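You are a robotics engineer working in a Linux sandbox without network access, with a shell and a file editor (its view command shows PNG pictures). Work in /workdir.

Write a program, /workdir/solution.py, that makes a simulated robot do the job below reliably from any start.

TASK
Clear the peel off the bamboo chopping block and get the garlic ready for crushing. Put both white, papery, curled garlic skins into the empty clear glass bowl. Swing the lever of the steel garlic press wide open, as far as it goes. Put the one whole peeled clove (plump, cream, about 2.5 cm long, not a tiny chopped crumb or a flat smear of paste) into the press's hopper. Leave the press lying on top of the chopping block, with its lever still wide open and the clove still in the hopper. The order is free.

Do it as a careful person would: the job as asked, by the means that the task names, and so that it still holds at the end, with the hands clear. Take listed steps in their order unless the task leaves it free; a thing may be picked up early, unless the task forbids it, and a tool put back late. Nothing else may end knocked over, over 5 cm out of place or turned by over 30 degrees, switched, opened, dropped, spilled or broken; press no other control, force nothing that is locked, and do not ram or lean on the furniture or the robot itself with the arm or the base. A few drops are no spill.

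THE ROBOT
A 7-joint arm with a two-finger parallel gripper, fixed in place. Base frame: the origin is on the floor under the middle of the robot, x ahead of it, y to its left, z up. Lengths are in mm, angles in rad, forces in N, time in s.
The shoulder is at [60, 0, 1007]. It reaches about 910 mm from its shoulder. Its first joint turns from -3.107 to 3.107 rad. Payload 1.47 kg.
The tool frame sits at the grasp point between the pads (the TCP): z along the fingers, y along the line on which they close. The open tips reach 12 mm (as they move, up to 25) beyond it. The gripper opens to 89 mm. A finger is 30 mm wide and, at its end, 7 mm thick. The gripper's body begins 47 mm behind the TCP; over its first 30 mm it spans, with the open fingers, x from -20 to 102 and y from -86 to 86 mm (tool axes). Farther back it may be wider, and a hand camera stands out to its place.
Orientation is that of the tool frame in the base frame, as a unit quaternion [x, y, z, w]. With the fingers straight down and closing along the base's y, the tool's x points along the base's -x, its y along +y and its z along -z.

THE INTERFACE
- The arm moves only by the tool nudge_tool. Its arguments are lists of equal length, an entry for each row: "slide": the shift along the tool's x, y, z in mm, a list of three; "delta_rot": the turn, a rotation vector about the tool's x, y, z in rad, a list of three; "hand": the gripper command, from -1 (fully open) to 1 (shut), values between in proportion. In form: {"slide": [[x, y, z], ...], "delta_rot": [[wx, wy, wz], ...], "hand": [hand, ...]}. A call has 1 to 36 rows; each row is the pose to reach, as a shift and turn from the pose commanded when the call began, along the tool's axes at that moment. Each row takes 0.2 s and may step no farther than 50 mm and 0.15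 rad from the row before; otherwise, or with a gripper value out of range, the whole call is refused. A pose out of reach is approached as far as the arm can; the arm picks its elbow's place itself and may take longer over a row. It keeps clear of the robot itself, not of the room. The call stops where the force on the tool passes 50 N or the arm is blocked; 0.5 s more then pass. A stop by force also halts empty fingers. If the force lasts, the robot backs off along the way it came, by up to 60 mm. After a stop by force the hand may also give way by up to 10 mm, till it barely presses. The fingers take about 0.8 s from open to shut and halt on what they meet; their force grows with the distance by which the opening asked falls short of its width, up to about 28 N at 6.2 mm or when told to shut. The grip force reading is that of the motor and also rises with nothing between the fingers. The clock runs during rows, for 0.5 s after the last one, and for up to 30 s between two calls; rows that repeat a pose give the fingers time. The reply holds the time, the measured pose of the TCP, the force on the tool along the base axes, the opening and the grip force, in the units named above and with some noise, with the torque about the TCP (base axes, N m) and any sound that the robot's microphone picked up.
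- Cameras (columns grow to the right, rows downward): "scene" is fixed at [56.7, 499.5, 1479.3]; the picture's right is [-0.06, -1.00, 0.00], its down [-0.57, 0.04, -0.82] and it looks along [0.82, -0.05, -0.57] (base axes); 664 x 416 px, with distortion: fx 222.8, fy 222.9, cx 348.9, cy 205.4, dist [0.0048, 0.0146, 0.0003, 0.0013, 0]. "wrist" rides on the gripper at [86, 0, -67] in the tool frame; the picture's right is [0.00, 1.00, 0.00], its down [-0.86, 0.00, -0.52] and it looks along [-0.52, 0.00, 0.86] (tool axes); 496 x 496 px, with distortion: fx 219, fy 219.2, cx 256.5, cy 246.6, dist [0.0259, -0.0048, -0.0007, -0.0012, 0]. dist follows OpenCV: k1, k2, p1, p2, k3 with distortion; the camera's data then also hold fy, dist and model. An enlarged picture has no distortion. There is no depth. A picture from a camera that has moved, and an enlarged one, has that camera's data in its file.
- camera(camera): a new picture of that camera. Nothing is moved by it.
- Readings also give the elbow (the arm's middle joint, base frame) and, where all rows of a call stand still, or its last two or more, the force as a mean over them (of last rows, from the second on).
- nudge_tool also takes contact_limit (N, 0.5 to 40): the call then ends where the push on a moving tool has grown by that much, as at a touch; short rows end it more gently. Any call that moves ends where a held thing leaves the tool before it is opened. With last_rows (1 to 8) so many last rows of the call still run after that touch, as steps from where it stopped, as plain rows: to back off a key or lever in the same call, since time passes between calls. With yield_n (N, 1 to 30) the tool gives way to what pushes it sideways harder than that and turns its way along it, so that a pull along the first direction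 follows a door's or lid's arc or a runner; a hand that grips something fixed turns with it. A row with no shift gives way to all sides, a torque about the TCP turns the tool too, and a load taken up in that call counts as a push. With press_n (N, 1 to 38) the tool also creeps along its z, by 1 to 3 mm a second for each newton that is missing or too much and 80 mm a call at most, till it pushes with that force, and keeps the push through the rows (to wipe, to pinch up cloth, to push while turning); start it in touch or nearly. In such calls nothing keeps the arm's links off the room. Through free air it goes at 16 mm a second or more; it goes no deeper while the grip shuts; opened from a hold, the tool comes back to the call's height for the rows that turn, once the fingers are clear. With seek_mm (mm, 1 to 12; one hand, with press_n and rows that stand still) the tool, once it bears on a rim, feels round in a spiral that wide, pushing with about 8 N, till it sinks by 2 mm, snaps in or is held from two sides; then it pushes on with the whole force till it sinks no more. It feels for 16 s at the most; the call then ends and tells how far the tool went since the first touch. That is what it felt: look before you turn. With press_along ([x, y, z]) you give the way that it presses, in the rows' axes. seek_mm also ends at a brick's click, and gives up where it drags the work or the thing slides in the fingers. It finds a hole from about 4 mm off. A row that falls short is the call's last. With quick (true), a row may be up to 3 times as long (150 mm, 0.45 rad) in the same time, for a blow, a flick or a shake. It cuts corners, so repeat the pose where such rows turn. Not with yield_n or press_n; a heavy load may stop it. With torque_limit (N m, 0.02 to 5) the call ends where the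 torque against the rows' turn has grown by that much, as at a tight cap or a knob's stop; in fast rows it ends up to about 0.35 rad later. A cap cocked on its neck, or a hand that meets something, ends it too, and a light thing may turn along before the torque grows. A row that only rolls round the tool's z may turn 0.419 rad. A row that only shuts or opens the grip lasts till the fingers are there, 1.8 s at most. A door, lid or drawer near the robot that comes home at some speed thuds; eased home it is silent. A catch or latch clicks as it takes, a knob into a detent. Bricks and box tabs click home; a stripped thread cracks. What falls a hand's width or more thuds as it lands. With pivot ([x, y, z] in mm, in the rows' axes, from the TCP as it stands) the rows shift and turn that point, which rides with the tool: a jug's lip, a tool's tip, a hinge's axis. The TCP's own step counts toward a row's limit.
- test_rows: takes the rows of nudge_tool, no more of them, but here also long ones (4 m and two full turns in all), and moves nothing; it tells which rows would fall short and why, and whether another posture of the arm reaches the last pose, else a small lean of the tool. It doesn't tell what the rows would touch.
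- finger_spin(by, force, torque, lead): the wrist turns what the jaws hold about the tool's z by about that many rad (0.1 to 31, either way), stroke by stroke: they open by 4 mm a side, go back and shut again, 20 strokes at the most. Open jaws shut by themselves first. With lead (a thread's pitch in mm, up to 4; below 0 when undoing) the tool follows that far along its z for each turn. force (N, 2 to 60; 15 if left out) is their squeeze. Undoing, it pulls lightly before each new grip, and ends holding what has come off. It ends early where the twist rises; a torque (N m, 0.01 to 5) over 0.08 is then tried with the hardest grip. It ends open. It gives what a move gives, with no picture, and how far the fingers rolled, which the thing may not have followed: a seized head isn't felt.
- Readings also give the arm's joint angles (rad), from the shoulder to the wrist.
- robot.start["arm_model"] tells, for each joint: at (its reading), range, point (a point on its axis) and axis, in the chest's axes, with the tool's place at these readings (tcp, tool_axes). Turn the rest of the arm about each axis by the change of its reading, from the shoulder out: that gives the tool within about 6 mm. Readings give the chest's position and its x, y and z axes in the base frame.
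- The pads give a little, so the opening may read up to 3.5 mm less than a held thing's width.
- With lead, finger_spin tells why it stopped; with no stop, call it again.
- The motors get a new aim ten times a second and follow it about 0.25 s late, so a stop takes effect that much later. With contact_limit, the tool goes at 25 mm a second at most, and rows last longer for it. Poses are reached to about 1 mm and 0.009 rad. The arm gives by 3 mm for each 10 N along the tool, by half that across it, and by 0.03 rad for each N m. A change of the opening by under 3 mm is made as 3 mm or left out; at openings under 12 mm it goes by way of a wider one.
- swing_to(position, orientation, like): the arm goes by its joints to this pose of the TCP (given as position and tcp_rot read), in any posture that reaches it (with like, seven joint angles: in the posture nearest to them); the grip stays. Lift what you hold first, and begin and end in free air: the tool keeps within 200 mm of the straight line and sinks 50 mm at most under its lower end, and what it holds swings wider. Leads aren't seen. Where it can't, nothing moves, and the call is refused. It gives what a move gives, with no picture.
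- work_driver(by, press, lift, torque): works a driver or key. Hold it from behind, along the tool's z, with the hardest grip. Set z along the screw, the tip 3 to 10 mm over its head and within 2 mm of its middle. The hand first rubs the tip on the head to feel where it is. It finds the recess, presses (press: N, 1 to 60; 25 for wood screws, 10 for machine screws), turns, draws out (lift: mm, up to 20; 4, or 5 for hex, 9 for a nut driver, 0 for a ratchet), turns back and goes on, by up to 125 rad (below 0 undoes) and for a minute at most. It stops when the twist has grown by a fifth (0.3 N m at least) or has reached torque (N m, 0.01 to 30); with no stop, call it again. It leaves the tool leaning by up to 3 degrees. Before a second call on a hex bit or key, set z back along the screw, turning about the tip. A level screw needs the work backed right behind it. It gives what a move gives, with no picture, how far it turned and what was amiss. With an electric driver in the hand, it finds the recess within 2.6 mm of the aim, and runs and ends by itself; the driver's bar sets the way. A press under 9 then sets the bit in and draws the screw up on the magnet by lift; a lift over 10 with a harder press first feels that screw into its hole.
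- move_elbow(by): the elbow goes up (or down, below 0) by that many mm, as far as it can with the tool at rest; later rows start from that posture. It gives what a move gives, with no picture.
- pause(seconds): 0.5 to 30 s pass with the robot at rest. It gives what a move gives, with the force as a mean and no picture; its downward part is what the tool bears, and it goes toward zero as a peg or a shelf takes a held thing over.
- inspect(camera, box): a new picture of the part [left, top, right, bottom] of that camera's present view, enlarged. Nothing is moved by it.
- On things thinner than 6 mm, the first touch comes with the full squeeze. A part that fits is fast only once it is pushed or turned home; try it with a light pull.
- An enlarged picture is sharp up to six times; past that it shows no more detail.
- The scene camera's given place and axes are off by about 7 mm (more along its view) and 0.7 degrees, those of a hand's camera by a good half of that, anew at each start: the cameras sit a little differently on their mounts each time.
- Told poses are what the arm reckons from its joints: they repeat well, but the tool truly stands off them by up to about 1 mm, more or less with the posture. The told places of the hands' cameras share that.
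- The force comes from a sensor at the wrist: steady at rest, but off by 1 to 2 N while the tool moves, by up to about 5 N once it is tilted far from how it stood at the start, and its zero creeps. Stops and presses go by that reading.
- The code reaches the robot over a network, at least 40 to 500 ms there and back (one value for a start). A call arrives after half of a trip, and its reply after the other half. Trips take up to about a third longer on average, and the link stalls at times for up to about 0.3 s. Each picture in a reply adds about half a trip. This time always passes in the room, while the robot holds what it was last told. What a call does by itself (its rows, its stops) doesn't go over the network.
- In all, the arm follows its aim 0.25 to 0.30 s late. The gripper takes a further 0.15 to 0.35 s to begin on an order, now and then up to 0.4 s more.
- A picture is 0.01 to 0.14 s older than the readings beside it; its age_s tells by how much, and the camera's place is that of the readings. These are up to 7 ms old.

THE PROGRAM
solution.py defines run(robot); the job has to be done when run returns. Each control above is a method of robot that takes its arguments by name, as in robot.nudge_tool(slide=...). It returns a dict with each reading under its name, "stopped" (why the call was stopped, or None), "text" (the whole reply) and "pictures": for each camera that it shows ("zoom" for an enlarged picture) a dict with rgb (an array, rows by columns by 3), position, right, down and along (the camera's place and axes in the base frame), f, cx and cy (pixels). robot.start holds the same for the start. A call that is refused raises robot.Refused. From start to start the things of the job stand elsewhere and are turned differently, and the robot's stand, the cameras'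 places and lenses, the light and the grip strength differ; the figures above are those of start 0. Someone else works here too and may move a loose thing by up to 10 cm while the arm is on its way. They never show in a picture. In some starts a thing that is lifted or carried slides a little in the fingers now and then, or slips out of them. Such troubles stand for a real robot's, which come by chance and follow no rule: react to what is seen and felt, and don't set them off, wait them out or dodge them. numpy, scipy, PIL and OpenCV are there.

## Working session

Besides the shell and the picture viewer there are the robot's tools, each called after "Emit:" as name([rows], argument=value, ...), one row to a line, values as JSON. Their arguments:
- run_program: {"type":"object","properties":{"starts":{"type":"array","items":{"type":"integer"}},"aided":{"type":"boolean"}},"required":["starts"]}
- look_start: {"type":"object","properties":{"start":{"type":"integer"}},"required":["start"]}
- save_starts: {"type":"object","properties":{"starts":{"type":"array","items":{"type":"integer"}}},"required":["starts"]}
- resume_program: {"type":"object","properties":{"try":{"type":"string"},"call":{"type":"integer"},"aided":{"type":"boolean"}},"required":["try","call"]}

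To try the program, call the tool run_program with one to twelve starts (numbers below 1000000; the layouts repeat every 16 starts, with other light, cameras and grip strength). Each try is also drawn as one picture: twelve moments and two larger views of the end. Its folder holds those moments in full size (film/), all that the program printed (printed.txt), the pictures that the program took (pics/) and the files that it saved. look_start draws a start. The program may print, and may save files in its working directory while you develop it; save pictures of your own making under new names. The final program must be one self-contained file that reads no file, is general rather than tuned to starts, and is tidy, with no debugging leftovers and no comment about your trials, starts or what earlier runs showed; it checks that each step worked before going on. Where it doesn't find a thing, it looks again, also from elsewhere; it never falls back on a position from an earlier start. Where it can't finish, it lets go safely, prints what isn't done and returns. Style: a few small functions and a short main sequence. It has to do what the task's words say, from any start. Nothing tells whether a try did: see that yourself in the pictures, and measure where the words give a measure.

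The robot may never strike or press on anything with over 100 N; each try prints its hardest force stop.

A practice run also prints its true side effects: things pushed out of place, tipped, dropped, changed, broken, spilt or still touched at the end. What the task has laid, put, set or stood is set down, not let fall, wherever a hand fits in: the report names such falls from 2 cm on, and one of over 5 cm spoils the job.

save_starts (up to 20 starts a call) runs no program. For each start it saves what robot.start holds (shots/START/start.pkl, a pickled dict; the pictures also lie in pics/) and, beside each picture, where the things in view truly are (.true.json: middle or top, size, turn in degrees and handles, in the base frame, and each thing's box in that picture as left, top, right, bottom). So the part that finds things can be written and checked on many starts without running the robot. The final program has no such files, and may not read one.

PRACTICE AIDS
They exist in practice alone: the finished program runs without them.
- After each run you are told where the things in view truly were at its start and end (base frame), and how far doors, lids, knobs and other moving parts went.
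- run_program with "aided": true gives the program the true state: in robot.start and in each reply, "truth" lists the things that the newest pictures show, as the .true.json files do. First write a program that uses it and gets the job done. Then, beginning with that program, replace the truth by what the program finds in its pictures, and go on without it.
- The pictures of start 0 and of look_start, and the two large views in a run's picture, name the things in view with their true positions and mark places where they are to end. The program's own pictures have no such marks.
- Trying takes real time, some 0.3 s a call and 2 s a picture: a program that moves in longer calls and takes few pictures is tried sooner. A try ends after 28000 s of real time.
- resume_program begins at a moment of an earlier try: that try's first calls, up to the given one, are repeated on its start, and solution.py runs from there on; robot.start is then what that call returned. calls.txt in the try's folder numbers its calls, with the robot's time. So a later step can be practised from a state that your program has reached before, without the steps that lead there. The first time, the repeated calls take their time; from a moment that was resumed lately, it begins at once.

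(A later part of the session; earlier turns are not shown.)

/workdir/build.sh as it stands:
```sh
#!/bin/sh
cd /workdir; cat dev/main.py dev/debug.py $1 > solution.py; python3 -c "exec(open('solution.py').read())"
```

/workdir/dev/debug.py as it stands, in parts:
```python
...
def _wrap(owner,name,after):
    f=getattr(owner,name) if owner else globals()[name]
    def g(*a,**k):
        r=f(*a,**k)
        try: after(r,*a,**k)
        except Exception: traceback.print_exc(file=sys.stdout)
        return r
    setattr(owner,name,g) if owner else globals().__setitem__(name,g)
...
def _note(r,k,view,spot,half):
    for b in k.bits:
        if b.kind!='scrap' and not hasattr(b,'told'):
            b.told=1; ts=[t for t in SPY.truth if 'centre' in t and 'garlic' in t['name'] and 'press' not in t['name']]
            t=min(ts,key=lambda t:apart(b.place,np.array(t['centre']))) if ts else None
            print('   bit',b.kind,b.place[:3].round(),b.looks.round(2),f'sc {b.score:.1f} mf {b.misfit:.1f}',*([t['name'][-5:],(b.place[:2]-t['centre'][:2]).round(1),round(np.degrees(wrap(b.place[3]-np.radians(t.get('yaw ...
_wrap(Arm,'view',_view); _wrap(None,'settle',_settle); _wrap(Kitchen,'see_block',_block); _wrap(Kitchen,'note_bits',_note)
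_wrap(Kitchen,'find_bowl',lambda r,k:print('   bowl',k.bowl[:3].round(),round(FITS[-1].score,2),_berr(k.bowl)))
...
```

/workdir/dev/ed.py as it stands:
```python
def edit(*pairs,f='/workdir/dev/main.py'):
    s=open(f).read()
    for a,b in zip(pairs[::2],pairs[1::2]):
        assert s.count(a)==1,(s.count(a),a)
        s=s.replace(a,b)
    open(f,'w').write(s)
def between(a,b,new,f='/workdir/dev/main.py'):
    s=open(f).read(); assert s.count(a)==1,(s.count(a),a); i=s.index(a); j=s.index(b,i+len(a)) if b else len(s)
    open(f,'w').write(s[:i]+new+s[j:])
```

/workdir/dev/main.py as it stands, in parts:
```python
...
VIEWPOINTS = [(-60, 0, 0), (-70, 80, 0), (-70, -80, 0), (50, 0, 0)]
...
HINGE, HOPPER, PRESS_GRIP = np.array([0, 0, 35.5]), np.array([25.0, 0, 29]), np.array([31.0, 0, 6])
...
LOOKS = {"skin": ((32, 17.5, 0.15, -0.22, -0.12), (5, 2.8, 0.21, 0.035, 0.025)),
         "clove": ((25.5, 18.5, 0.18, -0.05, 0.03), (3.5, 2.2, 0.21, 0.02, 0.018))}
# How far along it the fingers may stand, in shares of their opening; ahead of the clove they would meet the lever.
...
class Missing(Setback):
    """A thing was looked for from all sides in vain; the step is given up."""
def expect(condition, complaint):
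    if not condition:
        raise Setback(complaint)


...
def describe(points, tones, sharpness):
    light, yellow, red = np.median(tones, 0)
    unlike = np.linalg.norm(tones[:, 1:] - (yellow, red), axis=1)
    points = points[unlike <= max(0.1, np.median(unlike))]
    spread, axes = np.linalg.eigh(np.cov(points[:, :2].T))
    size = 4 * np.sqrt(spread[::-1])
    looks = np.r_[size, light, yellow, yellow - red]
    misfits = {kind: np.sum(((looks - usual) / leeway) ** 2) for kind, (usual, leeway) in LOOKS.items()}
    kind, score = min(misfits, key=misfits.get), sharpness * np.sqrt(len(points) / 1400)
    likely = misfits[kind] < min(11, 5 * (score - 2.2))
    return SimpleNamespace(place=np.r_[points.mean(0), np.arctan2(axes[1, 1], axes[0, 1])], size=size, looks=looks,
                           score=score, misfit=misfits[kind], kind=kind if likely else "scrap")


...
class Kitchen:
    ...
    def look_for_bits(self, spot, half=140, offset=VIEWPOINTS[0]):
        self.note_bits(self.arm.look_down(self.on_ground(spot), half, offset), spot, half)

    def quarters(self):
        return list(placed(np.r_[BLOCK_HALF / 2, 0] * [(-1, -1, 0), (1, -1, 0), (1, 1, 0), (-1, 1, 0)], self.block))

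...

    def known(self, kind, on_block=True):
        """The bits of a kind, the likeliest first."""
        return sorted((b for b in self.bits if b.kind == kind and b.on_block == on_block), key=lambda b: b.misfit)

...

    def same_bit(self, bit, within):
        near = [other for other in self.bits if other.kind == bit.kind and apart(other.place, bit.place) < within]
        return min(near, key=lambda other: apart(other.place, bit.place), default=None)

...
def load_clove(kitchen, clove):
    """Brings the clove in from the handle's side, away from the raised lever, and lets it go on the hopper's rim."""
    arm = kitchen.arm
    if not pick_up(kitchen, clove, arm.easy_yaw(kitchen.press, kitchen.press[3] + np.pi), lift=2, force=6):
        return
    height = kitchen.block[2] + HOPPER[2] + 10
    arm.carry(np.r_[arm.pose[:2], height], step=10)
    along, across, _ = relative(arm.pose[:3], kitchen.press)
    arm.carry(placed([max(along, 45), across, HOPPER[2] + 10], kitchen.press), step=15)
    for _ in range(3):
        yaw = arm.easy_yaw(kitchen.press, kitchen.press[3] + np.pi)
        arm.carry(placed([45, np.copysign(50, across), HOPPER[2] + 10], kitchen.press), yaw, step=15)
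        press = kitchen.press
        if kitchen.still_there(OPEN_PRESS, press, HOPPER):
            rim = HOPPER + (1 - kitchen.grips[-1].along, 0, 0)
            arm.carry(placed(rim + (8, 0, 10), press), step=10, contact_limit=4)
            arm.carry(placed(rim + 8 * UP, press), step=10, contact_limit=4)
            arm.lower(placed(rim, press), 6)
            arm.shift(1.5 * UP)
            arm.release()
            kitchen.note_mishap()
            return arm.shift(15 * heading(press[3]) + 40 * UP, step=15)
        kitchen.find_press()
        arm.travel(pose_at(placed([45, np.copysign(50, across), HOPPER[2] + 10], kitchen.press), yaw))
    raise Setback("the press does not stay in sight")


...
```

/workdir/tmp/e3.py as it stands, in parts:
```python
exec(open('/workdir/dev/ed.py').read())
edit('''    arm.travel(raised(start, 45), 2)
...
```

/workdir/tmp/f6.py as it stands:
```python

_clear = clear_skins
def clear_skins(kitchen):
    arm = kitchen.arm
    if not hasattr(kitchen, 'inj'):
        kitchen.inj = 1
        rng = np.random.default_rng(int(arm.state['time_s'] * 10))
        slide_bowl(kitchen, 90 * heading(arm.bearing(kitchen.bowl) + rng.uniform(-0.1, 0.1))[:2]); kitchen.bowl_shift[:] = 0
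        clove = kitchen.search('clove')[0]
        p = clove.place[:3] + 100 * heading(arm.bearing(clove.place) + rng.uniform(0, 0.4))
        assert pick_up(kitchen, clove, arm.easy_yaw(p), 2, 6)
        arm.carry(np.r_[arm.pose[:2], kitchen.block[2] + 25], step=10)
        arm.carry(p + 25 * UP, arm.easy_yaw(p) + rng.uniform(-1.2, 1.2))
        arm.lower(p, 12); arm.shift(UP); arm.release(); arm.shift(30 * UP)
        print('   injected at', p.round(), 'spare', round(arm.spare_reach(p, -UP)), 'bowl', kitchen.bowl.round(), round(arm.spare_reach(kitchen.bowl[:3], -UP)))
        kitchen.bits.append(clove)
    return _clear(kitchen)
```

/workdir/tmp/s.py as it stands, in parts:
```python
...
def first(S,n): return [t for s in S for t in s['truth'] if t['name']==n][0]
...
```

```bash
cd /workdir && cp dev/main.py dev/main_054.py && python3 - <<'EOF'
exec(open('/workdir/dev/ed.py').read())
edit('''"clove": ((25.5, 18.5, 0.18, -0.05, 0.03), (3.5, 2.2, 0.21, 0.02, 0.018))}''',
     '''"clove": ((26.3, 18.5, 0.18, -0.05, 0.03), (2.6, 2.2, 0.21, 0.02, 0.018))}
CLOVE_THINNEST = 12.0''')
edit('''                           score=score, misfit=misfits[kind], kind=kind if likely else "scrap")''',
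     '''                           score=score, doubt=misfits[kind] / score, kind=kind if likely else "scrap")''')
between('''    def known(self, kind, on_block=True):''','''    def same_bit(self''','''    def known(self, kind, on_block=True, doubt=np.inf):
        """The bits of a kind that leave less doubt than that, the likeliest first."""
        bits = [bit for bit in self.bits if bit.kind == kind and bit.on_block == on_block and bit.doubt < doubt]
        return sorted(bits, key=lambda bit: bit.doubt)

    def search(self, kind):
        """Bits of a kind; with none known for sure, it looks at mishaps, all over the block and at doubtful bits."""
        for offset in VIEWPOINTS:
            for spot in self.mishaps[:4] + self.quarters():
                if not self.known(kind, doubt=SURE):
                    self.look_for_bits(spot, offset=offset)
            for bit in self.known(kind)[:2] + self.known("scrap")[:2]:
                if not self.known(kind, doubt=SURE):
                    self.look_for_bits(bit.place, 70, offset)
            for doubt, on_block in product((SURE, np.inf), (True, False)):
                if self.known(kind, on_block, doubt):
                    return self.known(kind, on_block, doubt)
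        raise Missing(f"no {kind} was found")

''')
edit('''CLOVE_THINNEST = 12.0''','''SURE = 0.7  # the doubt about a bit is its misfit to those looks over the clearness of its outline
CLOVE_THINNEST = 12.0''')
edit('''        return
    height = kitchen.block[2] + HOPPER[2] + 10
''','''        return
    expect(arm.state["opening"] > CLOVE_THINNEST, "what is between the fingers is too thin for the clove")
    height = kitchen.block[2] + HOPPER[2] + 10
''')
EOF
sed -i 's/mf {b.misfit:.1f}/mf {b.doubt*b.score:.1f}/' dev/debug.py; grep -n "misfit\|\.looks" dev/main.py; grep -n "def search" -B6 -A18 dev/main.py; cat dev/ed.py; awk 'length>120' dev/main.py
```

```text
36:SURE = 0.7  # the doubt about a bit is its misfit to those looks over the clearness of its outline
374:    misfits = {kind: np.sum(((looks - usual) / leeway) ** 2) for kind, (usual, leeway) in LOOKS.items()}
375:    kind, score = min(misfits, key=misfits.get), sharpness * np.sqrt(len(points) / 1400)
376:    likely = misfits[kind] < min(11, 5 * (score - 2.2))
378:                           score=score, doubt=misfits[kind] / score, kind=kind if likely else "scrap")
766-
767-    def known(self, kind, on_block=True, doubt=np.inf):
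768-        """The bits of a kind that leave less doubt than that, the likeliest first."""
769-        bits = [bit for bit in self.bits if bit.kind == kind and bit.on_block == on_block and bit.doubt < doubt]
770-        return sorted(bits, key=lambda bit: bit.doubt)
771-
772:    def search(self, kind):
773-        """Bits of a kind; with none known for sure, it looks at mishaps, all over the block and at doubtful bits."""
774-        for offset in VIEWPOINTS:
775-            for spot in self.mishaps[:4] + self.quarters():
776-                if not self.known(kind, doubt=SURE):
777-                    self.look_for_bits(spot, offset=offset)
778-            for bit in self.known(kind)[:2] + self.known("scrap")[:2]:
779-                if not self.known(kind, doubt=SURE):
780-                    self.look_for_bits(bit.place, 70, offset)
781-            for doubt, on_block in product((SURE, np.inf), (True, False)):
782-                if self.known(kind, on_block, doubt):
783-                    return self.known(kind, on_block, doubt)
784-        raise Missing(f"no {kind} was found")
785-
786-    def same_bit(self, bit, within):
787-        near = [other for other in self.bits if other.kind == bit.kind and apart(other.place, bit.place) < within]
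788-        return min(near, key=lambda other: apart(other.place, bit.place), default=None)
789-
790-    def find_again(self, bit):
def edit(*pairs,f='/workdir/dev/main.py'):
    s=open(f).read()
    for a,b in zip(pairs[::2],pairs[1::2]):
        assert s.count(a)==1,(s.count(a),a)
        s=s.replace(a,b)
    open(f,'w').write(s)
def between(a,b,new,f='/workdir/dev/main.py'):
    s=open(f).read(); assert s.count(a)==1,(s.count(a),a); i=s.index(a); j=s.index(b,i+len(a)) if b else len(s)
    open(f,'w').write(s[:i]+new+s[j:])
```

```bash
cd /workdir && python3 - <<'EOF'
exec(open('/workdir/dev/ed.py').read())
edit('''size=size, looks=looks,
                           score=score, doubt=misfits[kind] / score, kind=kind if likely else "scrap")''',
     '''size=size,
                           score=score, misfit=misfits[kind], kind=kind if likely else "scrap")''')
edit('''        bits = [bit for bit in self.bits if bit.kind == kind and bit.on_block == on_block and bit.doubt < doubt]
        return sorted(bits, key=lambda bit: bit.doubt)
''','''        bits = [b for b in self.bits if b.kind == kind and b.on_block == on_block and b.misfit < doubt * b.score]
        return sorted(bits, key=lambda bit: bit.misfit)
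''')
edit("mf {b.doubt*b.score:.1f}","mf {b.misfit:.1f}",
     "_wrap(Arm,'view',_view);","def _looks(r,points,tones,s):\n    l,y,d=np.median(tones,0); r.looks=np.r_[r.size,l,y,y-d]\n_wrap(None,'describe',_looks); _wrap(Arm,'view',_view);",f='/workdir/dev/debug.py')
EOF
awk 'length>120' dev/main.py; diff dev/main_054.py dev/main.py; ./build.sh tmp/f6.py
```

```text
35c35,37
<          "clove": ((25.5, 18.5, 0.18, -0.05, 0.03), (3.5, 2.2, 0.21, 0.02, 0.018))}
---
>          "clove": ((26.3, 18.5, 0.18, -0.05, 0.03), (2.6, 2.2, 0.21, 0.02, 0.018))}
> SURE = 0.7  # the doubt about a bit is its misfit to those looks over the clearness of its outline
> CLOVE_THINNEST = 12.0
375c377
<     return SimpleNamespace(place=np.r_[points.mean(0), np.arctan2(axes[1, 1], axes[0, 1])], size=size, looks=looks,
---
>     return SimpleNamespace(place=np.r_[points.mean(0), np.arctan2(axes[1, 1], axes[0, 1])], size=size,
765,767c767,770
<     def known(self, kind, on_block=True):
<         """The bits of a kind, the likeliest first."""
<         return sorted((b for b in self.bits if b.kind == kind and b.on_block == on_block), key=lambda b: b.misfit)
---
>     def known(self, kind, on_block=True, doubt=np.inf):
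>         """The bits of a kind that leave less doubt than that, the likeliest first."""
>         bits = [b for b in self.bits if b.kind == kind and b.on_block == on_block and b.misfit < doubt * b.score]
>         return sorted(bits, key=lambda bit: bit.misfit)
770c773
<         """Bits of a kind; with none known, it looks where things went wrong, all over the block and at scraps."""
---
>         """Bits of a kind; with none known for sure, it looks at mishaps, all over the block and at doubtful bits."""
773c776
<                 if not self.known(kind):
---
>                 if not self.known(kind, doubt=SURE):
775,780c778,783
<             for scrap in self.known("scrap")[:2]:
<                 if not self.known(kind):
<                     self.look_for_bits(scrap.place, 70, offset)
<             found = self.known(kind) or self.known(kind, on_block=False)
<             if found:
<                 return found
---
>             for bit in self.known(kind)[:2] + self.known("scrap")[:2]:
>                 if not self.known(kind, doubt=SURE):
>                     self.look_for_bits(bit.place, 70, offset)
>             for doubt, on_block in product((SURE, np.inf), (True, False)):
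>                 if self.known(kind, on_block, doubt):
>                     return self.known(kind, on_block, doubt)
1052a1056
>     expect(arm.state["opening"] > CLOVE_THINNEST, "what is between the fingers is too thin for the clove")
```

Emit:
run_program(starts=[2008,2024,2012,2029], aided=true)

```text
start 2008: the program ran to its end; ended at 425 s after 261 calls; force stops 0; side effects: scraps bowl was pushed out of place; picture: runs/055_start2008/film.png
truly, at the start (base frame, mm): garlic skin middle [742.0, 164.0, 929.0], turned 16.0 degrees; glass scraps bowl middle [770.0, -50.0, 913.0], turned -90.0 degrees; garlic skin middle [754.0, 128.0, 931.0], turned 110.0 degrees; garlic press lever middle [600.0, -207.0, 916.0], turned to -0.0 degrees (shut 0.0, open 140.0); peeled garlic clove middle [668.0, 274.0, 930.0], turned -90.0 degrees; garlic press hopper top [600.0, -149.0, 885.0], turned -90.0 degrees; garlic press middle [600.0, -212.0, 901.0], turned -90.0 degrees; chopping block top top [668.0, 274.0, 923.0], turned -90.0 degrees; garlic paste middle [522.0, 213.0, 925.0]
truly, at the end (base frame, mm): garlic skin middle [871.0, -54.0, 892.0], turned 21.0 degrees; glass scraps bowl middle [857.0, -51.0, 913.0], turned -90.0 degrees; garlic skin middle [843.0, -48.0, 893.0], turned -175.0 degrees; garlic press lever middle [640.0, 21.0, 1012.0], turned to 140.0 degrees (shut 0.0, open 140.0); peeled garlic clove middle [621.0, 116.0, 933.0], turned 56.0 degrees; garlic press hopper top [626.0, 109.0, 927.0], turned 99.0 degrees; garlic press middle [616.0, 171.0, 944.0], turned 99.0 degrees; chopping block top top [668.0, 274.0, 923.0], turned -90.0 degrees; crumb of garlic middle [552.0, 168.0, 925.0], turned -90.0 degrees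; crumb of garlic middle [528.0, 193.0, 925.0], turned -90.0 degrees; garlic paste middle [522.0, 213.0, 925.0]; garlic paste middle [539.0, 251.0, 925.0]; garlic paste middle [510.0, 281.0, 924.0]; crumb of garlic middle [566.0, 298.0, 926.0], turned -90.0 degrees; crumb of garlic middle [554.0, 314.0, 925.0], turned -90.0 degrees; crumb of garlic middle [566.0, 333.0, 927.0], turned -90.0 degrees
truly, parts that move: garlic press lever turns from 0 (shut) to 140 (open) degrees: -0 at the start, -0 to 140 on the way, 140 at the end; top utensil unit drawer slides from 0 (shut) to 475 (open) mm: 0 at the start, 0 to 0 on the way, 0 at the end
Setback: the clove is gone.
Done: both skins in the bowl, the press on the block, the lever wide open, the clove in the hopper.
end 421s, 56 pictures, elbow (1095.0, 344.0) q [1.1 1.1 0.6 2.2 1.3 2.1 2. ] swings 48 144s

start 2024: the program ran to its end; ended at 458 s after 276 calls; force stops 0; side effects: scraps bowl was pushed out of place; scraper was pushed out of place; picture: runs/055_start2024/film.png
truly, at the start (base frame, mm): garlic skin middle [742.0, 164.0, 929.0], turned 16.0 degrees; glass scraps bowl middle [770.0, -50.0, 913.0], turned -90.0 degrees; garlic skin middle [754.0, 128.0, 931.0], turned 110.0 degrees; garlic press lever middle [600.0, -207.0, 916.0], turned to -0.0 degrees (shut 0.0, open 140.0); peeled garlic clove middle [668.0, 274.0, 930.0], turned -90.0 degrees; garlic press hopper top [600.0, -149.0, 885.0], turned -90.0 degrees; garlic press middle [600.0, -212.0, 901.0], turned -90.0 degrees; chopping block top top [668.0, 274.0, 923.0], turned -90.0 degrees; garlic paste middle [522.0, 213.0, 925.0]
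truly, at the end (base frame, mm): garlic skin middle [838.0, -62.0, 892.0], turned 14.0 degrees; glass scraps bowl middle [854.0, -63.0, 913.0], turned -90.0 degrees; garlic skin middle [871.0, -64.0, 893.0], turned -174.0 degrees; garlic press lever middle [636.0, 44.0, 1012.0], turned to 140.0 degrees (shut 0.0, open 140.0); peeled garlic clove middle [625.0, 137.0, 935.0], turned 146.0 degrees; garlic press hopper top [622.0, 132.0, 927.0], turned 99.0 degrees; garlic press middle [611.0, 194.0, 944.0], turned 99.0 degrees; chopping block top top [668.0, 274.0, 923.0], turned -90.0 degrees; crumb of garlic middle [552.0, 168.0, 925.0], turned -90.0 degrees; crumb of garlic middle [528.0, 193.0, 925.0], turned -90.0 degrees; garlic paste middle [522.0, 213.0, 925.0]; garlic paste middle [539.0, 251.0, 925.0]; garlic paste middle [510.0, 281.0, 924.0]; crumb of garlic middle [566.0, 298.0, 926.0], turned -90.0 degrees; crumb of garlic middle [554.0, 314.0, 925.0], turned -90.0 degrees; crumb of garlic middle [566.0, 333.0, 927.0], turned -90.0 degrees
truly, parts that move: garlic press lever turns from 0 (shut) to 140 (open) degrees: -0 at the start, -0 to 140 on the way, 140 at the end; top utensil unit drawer slides from 0 (shut) to 475 (open) mm: 0 at the start, 0 to 0 on the way, 0 at the end
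Setback: the clove is gone.
Done: both skins in the bowl, the press on the block, the lever wide open, the clove in the hopper.
end 454s, 59 pictures, elbow (1098.0, 240.2) q [1.1 1.1 0.5 2.2 1.2 2.1 2.1] swings 51 160s

start 2012: the program ran to its end; ended at 346 s after 211 calls; force stops 0; side effects: scraps bowl was pushed out of place; picture: runs/055_start2012/film.png
truly, at the start (base frame, mm): garlic skin middle [628.0, -33.0, 929.0], turned 144.0 degrees; glass scraps bowl middle [709.0, -230.0, 913.0], turned -114.0 degrees; garlic skin middle [578.0, -1.0, 931.0], turned -89.0 degrees; garlic press lever middle [497.0, -294.0, 916.0], turned to -0.0 degrees (shut 0.0, open 140.0); peeled garlic clove middle [617.0, 174.0, 930.0], turned -90.0 degrees; garlic press hopper top [474.0, -347.0, 885.0], turned 67.0 degrees; garlic press middle [499.0, -289.0, 901.0], turned 67.0 degrees; chopping block top top [618.0, 174.0, 923.0], turned -90.0 degrees; garlic paste middle [472.0, 113.0, 925.0]; garlic paste middle [489.0, 151.0, 925.0]; garlic paste middle [460.0, 181.0, 924.0]
truly, at the end (base frame, mm): garlic skin middle [800.0, -269.0, 891.0], turned -180.0 degrees; glass scraps bowl middle [789.0, -266.0, 913.0], turned -114.0 degrees; garlic skin middle [773.0, -261.0, 893.0], turned 165.0 degrees; garlic press lever middle [589.0, -9.0, 1012.0], turned to 140.0 degrees (shut 0.0, open 140.0); peeled garlic clove middle [573.0, 69.0, 933.0], turned 3.0 degrees; garlic press hopper top [574.0, 78.0, 927.0], turned 99.0 degrees; garlic press middle [564.0, 140.0, 944.0], turned 99.0 degrees; chopping block top top [618.0, 174.0, 923.0], turned -90.0 degrees; crumb of garlic middle [478.0, 93.0, 925.0], turned -90.0 degrees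; garlic paste middle [472.0, 113.0, 925.0]; crumb of garlic middle [502.0, 68.0, 925.0], turned -90.0 degrees; garlic paste middle [489.0, 151.0, 925.0]; garlic paste middle [460.0, 181.0, 924.0]; crumb of garlic middle [516.0, 198.0, 926.0], turned -90.0 degrees; crumb of garlic middle [504.0, 214.0, 925.0], turned -90.0 degrees; crumb of garlic middle [516.0, 233.0, 927.0], turned -90.0 degrees
truly, parts that move: garlic press lever turns from 0 (shut) to 140 (open) degrees: -0 at the start, -0 to 140 on the way, 140 at the end; top utensil unit drawer slides from 0 (shut) to 475 (open) mm: 0 at the start, 0 to 0 on the way, 0 at the end; dial turns from 0 (shut) to 355 (open) degrees: 0 at the start, 0 to 0 on the way, 0 at the end; second utensil unit drawer slides from 0 (shut) to 475 (open) mm: 0 at the start, 0 to 0 on the way, 0 at the end
Setback: the clove is gone.
Done: both skins in the bowl, the press on the block, the lever wide open, the clove in the hopper.
end 343s, 44 pictures, elbow (1103.0, 327.8) q [1.2 1.1 0.7 2.3 1.5 2.4 2.1] swings 36 116s

start 2029: the program ran to its end; ended at 389 s after 196 calls; force stops 0; side effects: scraps bowl was pushed out of place; picture: runs/055_start2029/film.png
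truly, at the start (base frame, mm): garlic skin middle [579.0, 380.0, 929.0], turned 29.0 degrees; glass scraps bowl middle [557.0, -56.0, 913.0], turned 93.0 degrees; garlic skin middle [518.0, 100.0, 931.0], turned -33.0 degrees; garlic press lever middle [560.0, -265.0, 917.0], turned to -0.0 degrees (shut 0.0, open 140.0); peeled garlic clove middle [518.0, 274.0, 930.0], turned -90.0 degrees; garlic press hopper top [513.0, -297.0, 885.0], turned 34.0 degrees; garlic press middle [565.0, -262.0, 901.0], turned 34.0 degrees; chopping block top top [518.0, 274.0, 923.0], turned -90.0 degrees; garlic paste middle [360.0, 281.0, 924.0]; garlic paste middle [372.0, 213.0, 925.0]; garlic paste middle [389.0, 252.0, 925.0]; crumb of garlic middle [416.0, 298.0, 926.0], turned -90.0 degrees; crumb of garlic middle [415.0, 333.0, 927.0], turned -90.0 degrees; bamboo chopping block middle [518.0, 274.0, 901.0], turned -90.0 degrees
truly, at the end (base frame, mm): garlic skin middle [646.0, -61.0, 891.0], turned -7.0 degrees; glass scraps bowl middle [641.0, -61.0, 913.0], turned 93.0 degrees; garlic skin middle [620.0, -60.0, 894.0], turned 1.0 degrees; garlic press lever middle [464.0, 61.0, 1012.0], turned to 140.0 degrees (shut 0.0, open 140.0); peeled garlic clove middle [471.0, 151.0, 935.0], turned 48.0 degrees; garlic press hopper top [466.0, 149.0, 927.0], turned 89.0 degrees; garlic press middle [468.0, 213.0, 944.0], turned 89.0 degrees; chopping block top top [518.0, 274.0, 923.0], turned -90.0 degrees; crumb of garlic middle [402.0, 168.0, 925.0], turned -90.0 degrees; crumb of garlic middle [378.0, 193.0, 925.0], turned -90.0 degrees; garlic paste middle [372.0, 213.0, 925.0]; garlic paste middle [389.0, 252.0, 925.0]; garlic paste middle [360.0, 281.0, 924.0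]; crumb of garlic middle [416.0, 298.0, 926.0], turned -90.0 degrees; crumb of garlic middle [404.0, 314.0, 925.0], turned -90.0 degrees; crumb of garlic middle [416.0, 333.0, 927.0], turned -90.0 degrees
truly, parts that move: garlic press lever turns from 0 (shut) to 140 (open) degrees: -0 at the start, -0 to 140 on the way, 140 at the end; dial turns from 0 (shut) to 355 (open) degrees: 0 at the start, 0 to 0 on the way, 0 at the end
Setback: what was carried slipped out.
Done: both skins in the bowl, the press on the block, the lever wide open, the clove in the hopper.
end 376s, 37 pictures, elbow (1110.9, 191.9) q [1.3 1.1 1.6 2.4 0.6 2.2 2.3] swings 30 127s
```

```bash
cd /workdir && cp dev/main.py solution.py && cp dev/main.py dev/main_056.py && python3 -m pyflakes solution.py 2>&1 | head; python3 -c "import ast;ast.parse(open('solution.py').read())"; grep -n "truth\|open(\|pickle\|debug" solution.py; md5sum solution.py
```

```text
python3.13: No module named pyflakes
961:def room_to_open(kitchen, clove, places):
1085:def lever_open(kitchen):
1092:    if press_on_block(kitchen) and lever_open(kitchen) and kitchen.loaded:
1099:    elif lever_open(kitchen) and (best_grip(kitchen, clove, np.pi).clearance > 0 or apart(goal, kitchen.press) < 10):
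1101:    elif lever_open(kitchen) or room(kitchen.press).min() < min(room(goal).min(), 0) - 15:
1129:             "the lever wide open": lever_open(kitchen), "the clove in the hopper": kitchen.loaded}
33493638d92e101e8a03ac749062956b  solution.py
```

Emit:
run_program(starts=[3024,3025,3026,3027,3028,3029,3030,3031])

```text
start 3024: the program ran to its end; ended at 337 s after 164 calls; force stops 0; side effects: none; picture: runs/056_start3024/film.png
truly, at the start (base frame, mm): garlic skin middle [738.0, 218.0, 929.0], turned 116.0 degrees; glass scraps bowl middle [709.0, -84.0, 913.0], turned -90.0 degrees; garlic skin middle [574.0, 294.0, 931.0], turned 179.0 degrees; garlic press lever middle [563.0, -265.0, 916.0], turned to -0.0 degrees (shut 0.0, open 140.0); peeled garlic clove middle [618.0, 274.0, 930.0], turned -90.0 degrees; garlic press hopper top [613.0, -237.0, 884.0], turned -151.0 degrees; garlic press middle [558.0, -268.0, 901.0], turned -151.0 degrees; chopping block top top [618.0, 274.0, 923.0], turned -90.0 degrees; crumb of garlic middle [478.0, 193.0, 925.0], turned -90.0 degrees; garlic paste middle [472.0, 213.0, 925.0]; garlic paste middle [489.0, 251.0, 925.0]; garlic paste middle [460.0, 281.0, 924.0]; crumb of garlic middle [516.0, 298.0, 926.0], turned -90.0 degrees; crumb of garlic middle [504.0, 314.0, 925.0], turned -90.0 degrees; crumb of garlic middle [515.0, 333.0, 927.0], turned -90.0 degrees
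truly, at the end (base frame, mm): garlic skin middle [695.0, -84.0, 891.0], turned 10.0 degrees; glass scraps bowl middle [709.0, -84.0, 913.0], turned -90.0 degrees; garlic skin middle [728.0, -91.0, 893.0], turned -172.0 degrees; garlic press lever middle [556.0, 26.0, 1012.0], turned to 140.0 degrees (shut 0.0, open 140.0); peeled garlic clove middle [559.0, 116.0, 935.0], turned 169.0 degrees; garlic press hopper top [557.0, 115.0, 927.0], turned 89.0 degrees; garlic press middle [558.0, 178.0, 944.0], turned 89.0 degrees; chopping block top top [618.0, 274.0, 923.0], turned -90.0 degrees; crumb of garlic middle [502.0, 168.0, 925.0], turned -90.0 degrees; crumb of garlic middle [478.0, 193.0, 925.0], turned -90.0 degrees; garlic paste middle [472.0, 213.0, 925.0]; garlic paste middle [489.0, 251.0, 925.0]; garlic paste middle [460.0, 281.0, 924.0]; crumb of garlic middle [516.0, 298.0, 926.0], turned -90.0 degrees; crumb of garlic middle [504.0, 314.0, 925.0], turned -90.0 degrees; crumb of garlic middle [515.0, 333.0, 927.0], turned -90.0 degrees
truly, parts that move: garlic press lever turns from 0 (shut) to 140 (open) degrees: -0 at the start, -0 to 140 on the way, 140 at the end; plus key slides from 0 (shut) to 2 (open) mm: -0 at the start, -0 to -0 on the way, -0 at the end; minus key slides from 0 (shut) to 2 (open) mm: -0 at the start, -0 to -0 on the way, -0 at the end; front right zone key slides from 0 (shut) to 2 (open) mm: -0 at the start, -0 to -0 on the way, -0 at the end; hob power key slides from 0 (shut) to 2 (open) mm: -0 at the start, -0 to -0 on the way, -0 at the end; top utensil unit drawer slides from 0 (shut) to 475 (open) mm: 0 at the start, 0 to 0 on the way, 0 at the end; dial turns from 0 (shut) to 355 (open) degrees: 0 at the start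, 0 to 0 on the way, 0 at the end; second utensil unit drawer slides from 0 (shut) to 475 (open) mm: 0 at the start, 0 to 0 on the way, 0 at the end
Done: both skins in the bowl, the press on the block, the lever wide open, the clove in the hopper.

start 3025: the program ran to its end; ended at 326 s after 172 calls; force stops 0; side effects: none; picture: runs/056_start3025/film.png
truly, at the start (base frame, mm): garlic skin middle [523.0, 136.0, 929.0], turned 40.0 degrees; glass scraps bowl middle [603.0, -27.0, 913.0], turned 114.0 degrees; garlic skin middle [583.0, 365.0, 931.0], turned 172.0 degrees; garlic press lever middle [518.0, -187.0, 916.0], turned to -0.0 degrees (shut 0.0, open 140.0); peeled garlic clove middle [518.0, 324.0, 930.0], turned -90.0 degrees; garlic press hopper top [461.0, -195.0, 885.0], turned 8.0 degrees; garlic press middle [523.0, -187.0, 901.0], turned 8.0 degrees; chopping block top top [518.0, 324.0, 923.0], turned -90.0 degrees; kitchen paper sheet middle [490.0, -330.0, 880.0], its own corners [[379.0, -226.0, 880.0], [391.0, -445.0, 880.0], [601.0, -434.0, 880.0], [589.0, -215.0, 880.0]], 100% lying open; silicone spatula middle [745.0, -120.0, 886.0], turned 91.0 degrees
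truly, at the end (base frame, mm): garlic skin middle [583.0, -27.0, 891.0], turned 13.0 degrees; glass scraps bowl middle [603.0, -27.0, 913.0], turned 114.0 degrees; garlic skin middle [619.0, -28.0, 893.0], turned -172.0 degrees; garlic press lever middle [454.0, 79.0, 1012.0], turned to 140.0 degrees (shut 0.0, open 140.0); peeled garlic clove middle [459.0, 164.0, 936.0], turned -110.0 degrees; garlic press hopper top [455.0, 167.0, 927.0], turned 89.0 degrees; garlic press middle [456.0, 230.0, 944.0], turned 89.0 degrees; chopping block top top [518.0, 324.0, 923.0], turned -90.0 degrees; crumb of garlic middle [402.0, 218.0, 925.0], turned -90.0 degrees; crumb of garlic middle [378.0, 243.0, 925.0], turned -90.0 degrees; garlic paste middle [372.0, 263.0, 925.0]; garlic paste middle [389.0, 302.0, 925.0]; garlic paste middle [360.0, 331.0, 924.0]; crumb of garlic middle [416.0, 348.0, 926.0], turned -90.0 degrees; crumb of garlic middle [404.0, 364.0, 925.0], turned -90.0 degrees; crumb of garlic middle [416.0, 383.0, 927.0], turned -90.0 degrees
truly, parts that move: garlic press lever turns from 0 (shut) to 140 (open) degrees: -0 at the start, -0 to 140 on the way, 140 at the end; dial turns from 0 (shut) to 355 (open) degrees: 0 at the start, 0 to 0 on the way, 0 at the end; second utensil unit drawer slides from 0 (shut) to 475 (open) mm: 0 at the start, 0 to 0 on the way, 0 at the end
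Setback: the thing slid away between the fingers.
Done: both skins in the bowl, the press on the block, the lever wide open, the clove in the hopper.

start 3026: the program ran to its end; ended at 263 s after 149 calls; force stops 1, the hardest at 50 N; side effects: none; picture: runs/056_start3026/film.png
truly, at the start (base frame, mm): garlic skin middle [627.0, 50.0, 929.0], turned -98.0 degrees; glass scraps bowl middle [532.0, -163.0, 913.0], turned 114.0 degrees; garlic skin middle [613.0, 132.0, 931.0], turned -180.0 degrees; garlic press lever middle [351.0, -219.0, 916.0], turned to -0.0 degrees (shut 0.0, open 140.0); peeled garlic clove middle [467.0, 224.0, 930.0], turned -90.0 degrees; garlic press hopper top [325.0, -270.0, 885.0], turned 62.0 degrees; garlic press middle [354.0, -214.0, 901.0], turned 62.0 degrees; chopping block top top [468.0, 224.0, 923.0], turned -90.0 degrees; crumb of garlic middle [352.0, 118.0, 925.0], turned -90.0 degrees; crumb of garlic middle [328.0, 143.0, 925.0], turned -90.0 degrees; garlic paste middle [322.0, 163.0, 925.0]; garlic paste middle [339.0, 202.0, 925.0]; kitchen paper sheet middle [440.0, -430.0, 880.0], its own corners [[329.0, -326.0, 880.0], [341.0, -545.0, 880.0], [551.0, -534.0, 880.0], [539.0, -315.0, 880.0]], 100% lying open
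truly, at the end (base frame, mm): garlic skin middle [520.0, -158.0, 891.0], turned 180.0 degrees; glass scraps bowl middle [532.0, -163.0, 913.0], turned 114.0 degrees; garlic skin middle [555.0, -169.0, 893.0], turned 146.0 degrees; garlic press lever middle [368.0, 425.0, 1012.0], turned to 140.0 degrees (shut 0.0, open 140.0); peeled garlic clove middle [438.0, 372.0, 933.0], turned -24.0 degrees; garlic press hopper top [435.0, 368.0, 927.0], turned -40.0 degrees; garlic press middle [483.0, 327.0, 944.0], turned -40.0 degrees; chopping block top top [468.0, 224.0, 923.0], turned -90.0 degrees; crumb of garlic middle [366.0, 283.0, 927.0], turned -90.0 degrees; crumb of garlic middle [354.0, 264.0, 925.0], turned -90.0 degrees; crumb of garlic middle [366.0, 248.0, 926.0], turned -90.0 degrees; garlic paste middle [310.0, 231.0, 924.0]; garlic paste middle [339.0, 202.0, 925.0]; garlic paste middle [322.0, 163.0, 925.0]; bamboo chopping block middle [468.0, 224.0, 901.0], turned -90.0 degrees; hob power key middle [395.0, 595.0, 885.0], slid to -0.0 (shut 0.0, open 2.0)
truly, parts that move: garlic press lever turns from 0 (shut) to 140 (open) degrees: -0 at the start, -0 to 140 on the way, 140 at the end; top utensil unit drawer slides from 0 (shut) to 475 (open) mm: 0 at the start, 0 to 0 on the way, 0 at the end; back left zone key slides from 0 (shut) to 2 (open) mm: -0 at the start, -0 to -0 on the way, -0 at the end; minus key slides from 0 (shut) to 2 (open) mm: -0 at the start, -0 to -0 on the way, -0 at the end; hob power key slides from 0 (shut) to 2 (open) mm: -0 at the start, -0 to -0 on the way, -0 at the end; plus key slides from 0 (shut) to 2 (open) mm: -0 at the start, -0 to -0 on the way, -0 at the end; front right zone key slides from 0 (shut)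 to 2 (open) mm: -0 at the start, -0 to -0 on the way, -0 at the end
Done: both skins in the bowl, the press on the block, the lever wide open, the clove in the hopper.

start 3027: the program ran to its end; ended at 301 s after 176 calls; force stops 0; side effects: none; picture: runs/056_start3027/film.png
truly, at the start (base frame, mm): garlic skin middle [674.0, 280.0, 929.0], turned 65.0 degrees; glass scraps bowl middle [627.0, -132.0, 913.0], turned 85.0 degrees; garlic skin middle [560.0, 233.0, 931.0], turned -16.0 degrees; garlic press lever middle [441.0, -182.0, 916.0], turned to -0.0 degrees (shut 0.0, open 140.0); peeled garlic clove middle [517.0, 224.0, 930.0], turned -90.0 degrees; garlic press hopper top [498.0, -186.0, 885.0], turned 176.0 degrees; garlic press middle [435.0, -182.0, 901.0], turned 176.0 degrees; chopping block top top [518.0, 224.0, 923.0], turned -90.0 degrees; garlic paste middle [372.0, 163.0, 925.0]
truly, at the end (base frame, mm): garlic skin middle [609.0, -127.0, 891.0], turned 5.0 degrees; glass scraps bowl middle [627.0, -132.0, 913.0], turned 85.0 degrees; garlic skin middle [647.0, -137.0, 893.0], turned -22.0 degrees; garlic press lever middle [426.0, 429.0, 1012.0], turned to 140.0 degrees (shut 0.0, open 140.0); peeled garlic clove middle [492.0, 365.0, 933.0], turned 15.0 degrees; garlic press hopper top [488.0, 365.0, 927.0], turned -46.0 degrees; garlic press middle [532.0, 320.0, 944.0], turned -46.0 degrees; chopping block top top [518.0, 224.0, 923.0], turned -90.0 degrees; crumb of garlic middle [416.0, 283.0, 927.0], turned -90.0 degrees; crumb of garlic middle [404.0, 264.0, 925.0], turned -90.0 degrees; crumb of garlic middle [416.0, 248.0, 926.0], turned -90.0 degrees; garlic paste middle [360.0,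 231.0, 924.0]; garlic paste middle [389.0, 202.0, 925.0]; garlic paste middle [372.0, 163.0, 925.0]; bamboo chopping block middle [518.0, 224.0, 901.0], turned -90.0 degrees; hob power key middle [445.0, 595.0, 885.0], slid to -0.0 (shut 0.0, open 2.0)
truly, parts that move: garlic press lever turns from 0 (shut) to 140 (open) degrees: -0 at the start, -0 to 140 on the way, 140 at the end; salt mill top turns from 0 (shut) to 360 (open) degrees: 0 at the start, 0 to 0 on the way, 0 at the end; hob power key slides from 0 (shut) to 2 (open) mm: -0 at the start, -0 to -0 on the way, -0 at the end; minus key slides from 0 (shut) to 2 (open) mm: -0 at the start, -0 to -0 on the way, -0 at the end; plus key slides from 0 (shut) to 2 (open) mm: -0 at the start, -0 to -0 on the way, -0 at the end; front right zone key slides from 0 (shut) to 2 (open) mm: -0 at the start, -0 to -0 on the way, -0 at the end
Setback: what was carried slipped out.
Done: both skins in the bowl, the press on the block, the lever wide open, the clove in the hopper.

start 3028: the program ran to its end; ended at 353 s after 175 calls; force stops 0; side effects: none; picture: runs/056_start3028/film.png
truly, at the start (base frame, mm): garlic skin middle [576.0, 123.0, 929.0], turned -41.0 degrees; glass scraps bowl middle [536.0, -205.0, 913.0], turned 70.0 degrees; garlic skin middle [426.0, 36.0, 931.0], turned 40.0 degrees; garlic press lever middle [366.0, -301.0, 916.0], turned to -0.0 degrees (shut 0.0, open 140.0); peeled garlic clove middle [467.0, 124.0, 930.0], turned -90.0 degrees; garlic press hopper top [364.0, -243.0, 885.0], turned -89.0 degrees; garlic press middle [366.0, -306.0, 901.0], turned -89.0 degrees; chopping block top top [468.0, 124.0, 923.0], turned -90.0 degrees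; garlic paste middle [310.0, 131.0, 924.0]; garlic paste middle [339.0, 102.0, 925.0]; garlic paste middle [322.0, 63.0, 925.0]; crumb of garlic middle [366.0, 148.0, 926.0], turned -90.0 degrees; crumb of garlic middle [354.0, 164.0, 925.0], turned -90.0 degrees; crumb of garlic middle [365.0, 183.0, 927.0], turned -90.0 degrees; bamboo chopping block middle [468.0, 124.0, 901.0], turned -90.0 degrees
truly, at the end (base frame, mm): garlic skin middle [523.0, -199.0, 891.0], turned -4.0 degrees; glass scraps bowl middle [536.0, -205.0, 913.0], turned 70.0 degrees; garlic skin middle [554.0, -214.0, 893.0], turned -37.0 degrees; garlic press lever middle [418.0, 290.0, 1012.0], turned to 140.0 degrees (shut 0.0, open 140.0); peeled garlic clove middle [463.0, 208.0, 935.0], turned 9.0 degrees; garlic press hopper top [461.0, 213.0, 927.0], turned -61.0 degrees; garlic press middle [491.0, 158.0, 944.0], turned -61.0 degrees; chopping block top top [468.0, 124.0, 923.0], turned -90.0 degrees; crumb of garlic middle [366.0, 148.0, 926.0], turned -90.0 degrees; crumb of garlic middle [354.0, 164.0, 925.0], turned -90.0 degrees; garlic paste middle [339.0, 102.0, 925.0]; crumb of garlic middle [366.0, 183.0, 927.0], turned -90.0 degrees; garlic paste middle [310.0, 131.0, 924.0]; garlic paste middle [322.0, 63.0, 925.0]; bamboo chopping block middle [468.0, 124.0, 901.0], turned -90.0 degrees
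truly, parts that move: garlic press lever turns from 0 (shut) to 140 (open) degrees: -0 at the start, -0 to 140 on the way, 140 at the end; hob power key slides from 0 (shut) to 2 (open) mm: -0 at the start, -0 to -0 on the way, -0 at the end; minus key slides from 0 (shut) to 2 (open) mm: -0 at the start, -0 to -0 on the way, -0 at the end; plus key slides from 0 (shut) to 2 (open) mm: -0 at the start, -0 to -0 on the way, -0 at the end
Done: both skins in the bowl, the press on the block, the lever wide open, the clove in the hopper.

start 3029: the program ran to its end; ended at 310 s after 151 calls; force stops 0; side effects: none; picture: runs/056_start3029/film.png
truly, at the start (base frame, mm): garlic skin middle [645.0, 269.0, 929.0], turned -99.0 degrees; glass scraps bowl middle [631.0, -16.0, 913.0], turned 39.0 degrees; garlic skin middle [446.0, 177.0, 931.0], turned 130.0 degrees; garlic press lever middle [422.0, -163.0, 916.0], turned to -0.0 degrees (shut 0.0, open 140.0); peeled garlic clove middle [568.0, 324.0, 930.0], turned -90.0 degrees; garlic press hopper top [429.0, -106.0, 885.0], turned -98.0 degrees; garlic press middle [421.0, -168.0, 901.0], turned -98.0 degrees; chopping block top top [568.0, 324.0, 923.0], turned -90.0 degrees; crumb of garlic middle [428.0, 243.0, 925.0], turned -90.0 degrees; garlic paste middle [422.0, 263.0, 925.0]; garlic paste middle [439.0, 301.0, 925.0]
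truly, at the end (base frame, mm): garlic skin middle [647.0, -16.0, 891.0], turned -178.0 degrees; glass scraps bowl middle [631.0, -16.0, 913.0], turned 39.0 degrees; garlic skin middle [620.0, -15.0, 893.0], turned -175.0 degrees; garlic press lever middle [512.0, 93.0, 1012.0], turned to 140.0 degrees (shut 0.0, open 140.0); peeled garlic clove middle [514.0, 180.0, 933.0], turned -58.0 degrees; garlic press hopper top [507.0, 181.0, 927.0], turned 94.0 degrees; garlic press middle [503.0, 244.0, 944.0], turned 94.0 degrees; chopping block top top [568.0, 324.0, 923.0], turned -90.0 degrees; crumb of garlic middle [452.0, 218.0, 925.0], turned -90.0 degrees; crumb of garlic middle [428.0, 243.0, 925.0], turned -90.0 degrees; garlic paste middle [422.0, 263.0, 925.0]; garlic paste middle [439.0, 301.0, 925.0]; garlic paste middle [410.0, 331.0, 924.0]; crumb of garlic middle [466.0, 348.0, 926.0], turned -90.0 degrees; crumb of garlic middle [454.0, 364.0, 925.0], turned -90.0 degrees; crumb of garlic middle [466.0, 383.0, 927.0], turned -90.0 degrees
truly, parts that move: garlic press lever turns from 0 (shut) to 140 (open) degrees: -0 at the start, -0 to 140 on the way, 140 at the end; plus key slides from 0 (shut) to 2 (open) mm: -0 at the start, -0 to -0 on the way, -0 at the end; hob power key slides from 0 (shut) to 2 (open) mm: -0 at the start, -0 to -0 on the way, -0 at the end; top utensil unit drawer slides from 0 (shut) to 475 (open) mm: 0 at the start, 0 to 0 on the way, 0 at the end
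Done: both skins in the bowl, the press on the block, the lever wide open, the clove in the hopper.

start 3030: the program ran to its end; ended at 308 s after 149 calls; force stops 0; side effects: none; picture: runs/056_start3030/film.png
truly, at the start (base frame, mm): garlic skin middle [535.0, 63.0, 929.0], turned -13.0 degrees; glass scraps bowl middle [566.0, -281.0, 913.0], turned -179.0 degrees; garlic skin middle [664.0, -18.0, 931.0], turned 52.0 degrees; garlic press lever middle [407.0, -327.0, 916.0], turned to -0.0 degrees (shut 0.0, open 140.0); peeled garlic clove middle [517.0, 174.0, 930.0], turned -90.0 degrees; garlic press hopper top [423.0, -272.0, 885.0], turned -107.0 degrees; garlic press middle [405.0, -333.0, 901.0], turned -107.0 degrees; chopping block top top [518.0, 174.0, 923.0], turned -90.0 degrees; crumb of garlic middle [378.0, 93.0, 925.0], turned -90.0 degrees; crumb of garlic middle [402.0, 68.0, 925.0], turned -90.0 degrees; garlic paste middle [372.0, 113.0, 925.0]; garlic paste middle [389.0, 152.0, 925.0]; garlic paste middle [360.0, 181.0, 924.0]; crumb of garlic middle [416.0, 198.0, 926.0], turned -90.0 degrees; crumb of garlic middle [404.0, 214.0, 925.0], turned -90.0 degrees; crumb of garlic middle [415.0, 233.0, 927.0], turned -90.0 degrees
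truly, at the end (base frame, mm): garlic skin middle [581.0, -287.0, 891.0], turned 2.0 degrees; glass scraps bowl middle [566.0, -281.0, 913.0], turned -179.0 degrees; garlic skin middle [548.0, -275.0, 893.0], turned -26.0 degrees; garlic press lever middle [615.0, -14.0, 1012.0], turned to 140.0 degrees (shut 0.0, open 140.0); peeled garlic clove middle [603.0, 76.0, 933.0], turned 75.0 degrees; garlic press hopper top [608.0, 74.0, 927.0], turned 94.0 degrees; garlic press middle [604.0, 137.0, 944.0], turned 94.0 degrees; chopping block top top [518.0, 174.0, 923.0], turned -90.0 degrees; crumb of garlic middle [402.0, 68.0, 925.0], turned -90.0 degrees; crumb of garlic middle [378.0, 93.0, 925.0], turned -90.0 degrees; garlic paste middle [372.0, 113.0, 925.0]; garlic paste middle [389.0, 152.0, 925.0]; crumb of garlic middle [416.0, 198.0, 926.0], turned -90.0 degrees; bamboo chopping block middle [518.0, 174.0, 901.0], turned -90.0 degrees; crumb of garlic middle [404.0, 214.0, 925.0], turned -90.0 degrees; garlic paste middle [360.0, 181.0, 924.0]
truly, parts that move: garlic press lever turns from 0 (shut) to 140 (open) degrees: -0 at the start, -0 to 140 on the way, 140 at the end; plus key slides from 0 (shut) to 2 (open) mm: -0 at the start, -0 to -0 on the way, -0 at the end; minus key slides from 0 (shut) to 2 (open) mm: -0 at the start, -0 to -0 on the way, -0 at the end; hob power key slides from 0 (shut) to 2 (open) mm: -0 at the start, -0 to -0 on the way, -0 at the end; top utensil unit drawer slides from 0 (shut) to 475 (open) mm: 0 at the start, 0 to 0 on the way, 0 at the end; second utensil unit drawer slides from 0 (shut) to 475 (open) mm: 0 at the start, 0 to 0 on the way, 0 at the end
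Done: both skins in the bowl, the press on the block, the lever wide open, the clove in the hopper.

start 3031: the program ran to its end; ended at 298 s after 162 calls; force stops 0; side effects: none; picture: runs/056_start3031/film.png
truly, at the start (base frame, mm): garlic skin middle [637.0, 218.0, 929.0], turned 59.0 degrees; glass scraps bowl middle [597.0, -72.0, 913.0], turned -62.0 degrees; garlic skin middle [559.0, 306.0, 931.0], turned -125.0 degrees; garlic press lever middle [445.0, -243.0, 916.0], turned to -0.0 degrees (shut 0.0, open 140.0); peeled garlic clove middle [517.0, 274.0, 930.0], turned -90.0 degrees; garlic press hopper top [390.0, -261.0, 885.0], turned 18.0 degrees; garlic press middle [450.0, -241.0, 901.0], turned 18.0 degrees; chopping block top top [517.0, 274.0, 923.0], turned -90.0 degrees; kitchen paper sheet middle [490.0, -380.0, 880.0], its own corners [[379.0, -276.0, 880.0], [391.0, -495.0, 880.0], [601.0, -484.0, 880.0], [589.0, -265.0, 880.0]], 100% lying open
truly, at the end (base frame, mm): garlic skin middle [581.0, -62.0, 891.0], turned -41.0 degrees; glass scraps bowl middle [597.0, -72.0, 913.0], turned -62.0 degrees; garlic skin middle [616.0, -77.0, 893.0], turned -173.0 degrees; garlic press lever middle [433.0, 57.0, 1012.0], turned to 140.0 degrees (shut 0.0, open 140.0); peeled garlic clove middle [440.0, 140.0, 935.0], turned -74.0 degrees; garlic press hopper top [442.0, 145.0, 927.0], turned 84.0 degrees; garlic press middle [449.0, 208.0, 944.0], turned 84.0 degrees; chopping block top top [518.0, 274.0, 923.0], turned -90.0 degrees; crumb of garlic middle [401.0, 168.0, 925.0], turned -90.0 degrees; crumb of garlic middle [378.0, 193.0, 925.0], turned -90.0 degrees; garlic paste middle [372.0,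 213.0, 925.0]; garlic paste middle [389.0, 252.0, 925.0]; garlic paste middle [360.0, 281.0, 924.0]; crumb of garlic middle [416.0, 298.0, 926.0], turned -90.0 degrees; crumb of garlic middle [404.0, 314.0, 925.0], turned -90.0 degrees; crumb of garlic middle [415.0, 333.0, 927.0], turned -90.0 degrees
truly, parts that move: garlic press lever turns from 0 (shut) to 140 (open) degrees: -0 at the start, -0 to 140 on the way, 140 at the end; top utensil unit drawer slides from 0 (shut) to 475 (open) mm: 0 at the start, 0 to 0 on the way, 0 at the end
Setback: what was carried slipped out.
Done: both skins in the bowl, the press on the block, the lever wide open, the clove in the hopper.
```

```bash
cd /workdir && grep -n -i "stop" runs/056_start3026/calls.txt | head -20; echo; sed -n 1,75p runs/056_start3026/calls.txt | cut -c1-220; ls runs | grep 3008
```

```text
1 4.2 s swing_to
2 5.3 s nudge_tool
3 5.5 s camera
4 8.4 s swing_to
5 9.5 s nudge_tool
6 9.7 s camera
7 12.0 s swing_to
8 13.2 s nudge_tool
9 13.3 s camera
10 18.4 s swing_to
11 19.6 s nudge_tool
12 19.8 s camera
13 25.5 s swing_to
14 26.6 s nudge_tool
15 26.8 s inspect
16 29.0 s swing_to
17 30.1 s nudge_tool
18 30.3 s inspect
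19 32.5 s swing_to
20 33.6 s nudge_tool
21 33.8 s inspect
22 36.0 s swing_to
23 37.2 s nudge_tool
24 37.4 s inspect
25 44.6 s swing_to
26 45.7 s nudge_tool
27 45.9 s inspect
28 47.0 s swing_to
29 48.2 s nudge_tool
30 48.4 s inspect
31 48.7 s inspect
32 51.0 s swing_to
33 52.1 s nudge_tool
34 52.3 s inspect
35 55.2 s swing_to
36 57.2 s nudge_tool
37 57.4 s inspect
38 58.7 s nudge_tool
39 60.2 s nudge_tool
40 62.8 s nudge_tool
41 63.7 s nudge_tool
42 65.7 s nudge_tool
43 67.2 s nudge_tool
44 68.5 s nudge_tool
45 69.9 s nudge_tool
46 71.2 s nudge_tool
47 72.9 s nudge_tool
48 74.3 s nudge_tool
49 75.8 s nudge_tool
50 79.1 s nudge_tool
51 79.3 s inspect
52 82.0 s nudge_tool
53 85.7 s nudge_tool
54 86.7 s nudge_tool
55 88.4 s nudge_tool
56 90.5 s nudge_tool
57 92.5 s swing_to
58 93.7 s nudge_tool
59 93.8 s inspect
60 94.2 s inspect
61 96.9 s swing_to
62 98.1 s nudge_tool
63 98.2 s inspect
64 101.8 s swing_to
65 103.7 s nudge_tool
66 103.9 s inspect
67 105.2 s nudge_tool
68 106.6 s nudge_tool
69 109.2 s nudge_tool
70 110.2 s nudge_tool
71 111.9 s nudge_tool
72 113.4 s nudge_tool
73 114.8 s nudge_tool
74 116.1 s nudge_tool
75 117.6 s nudge_tool
043_start3008
044_start3008
045_start3008
```

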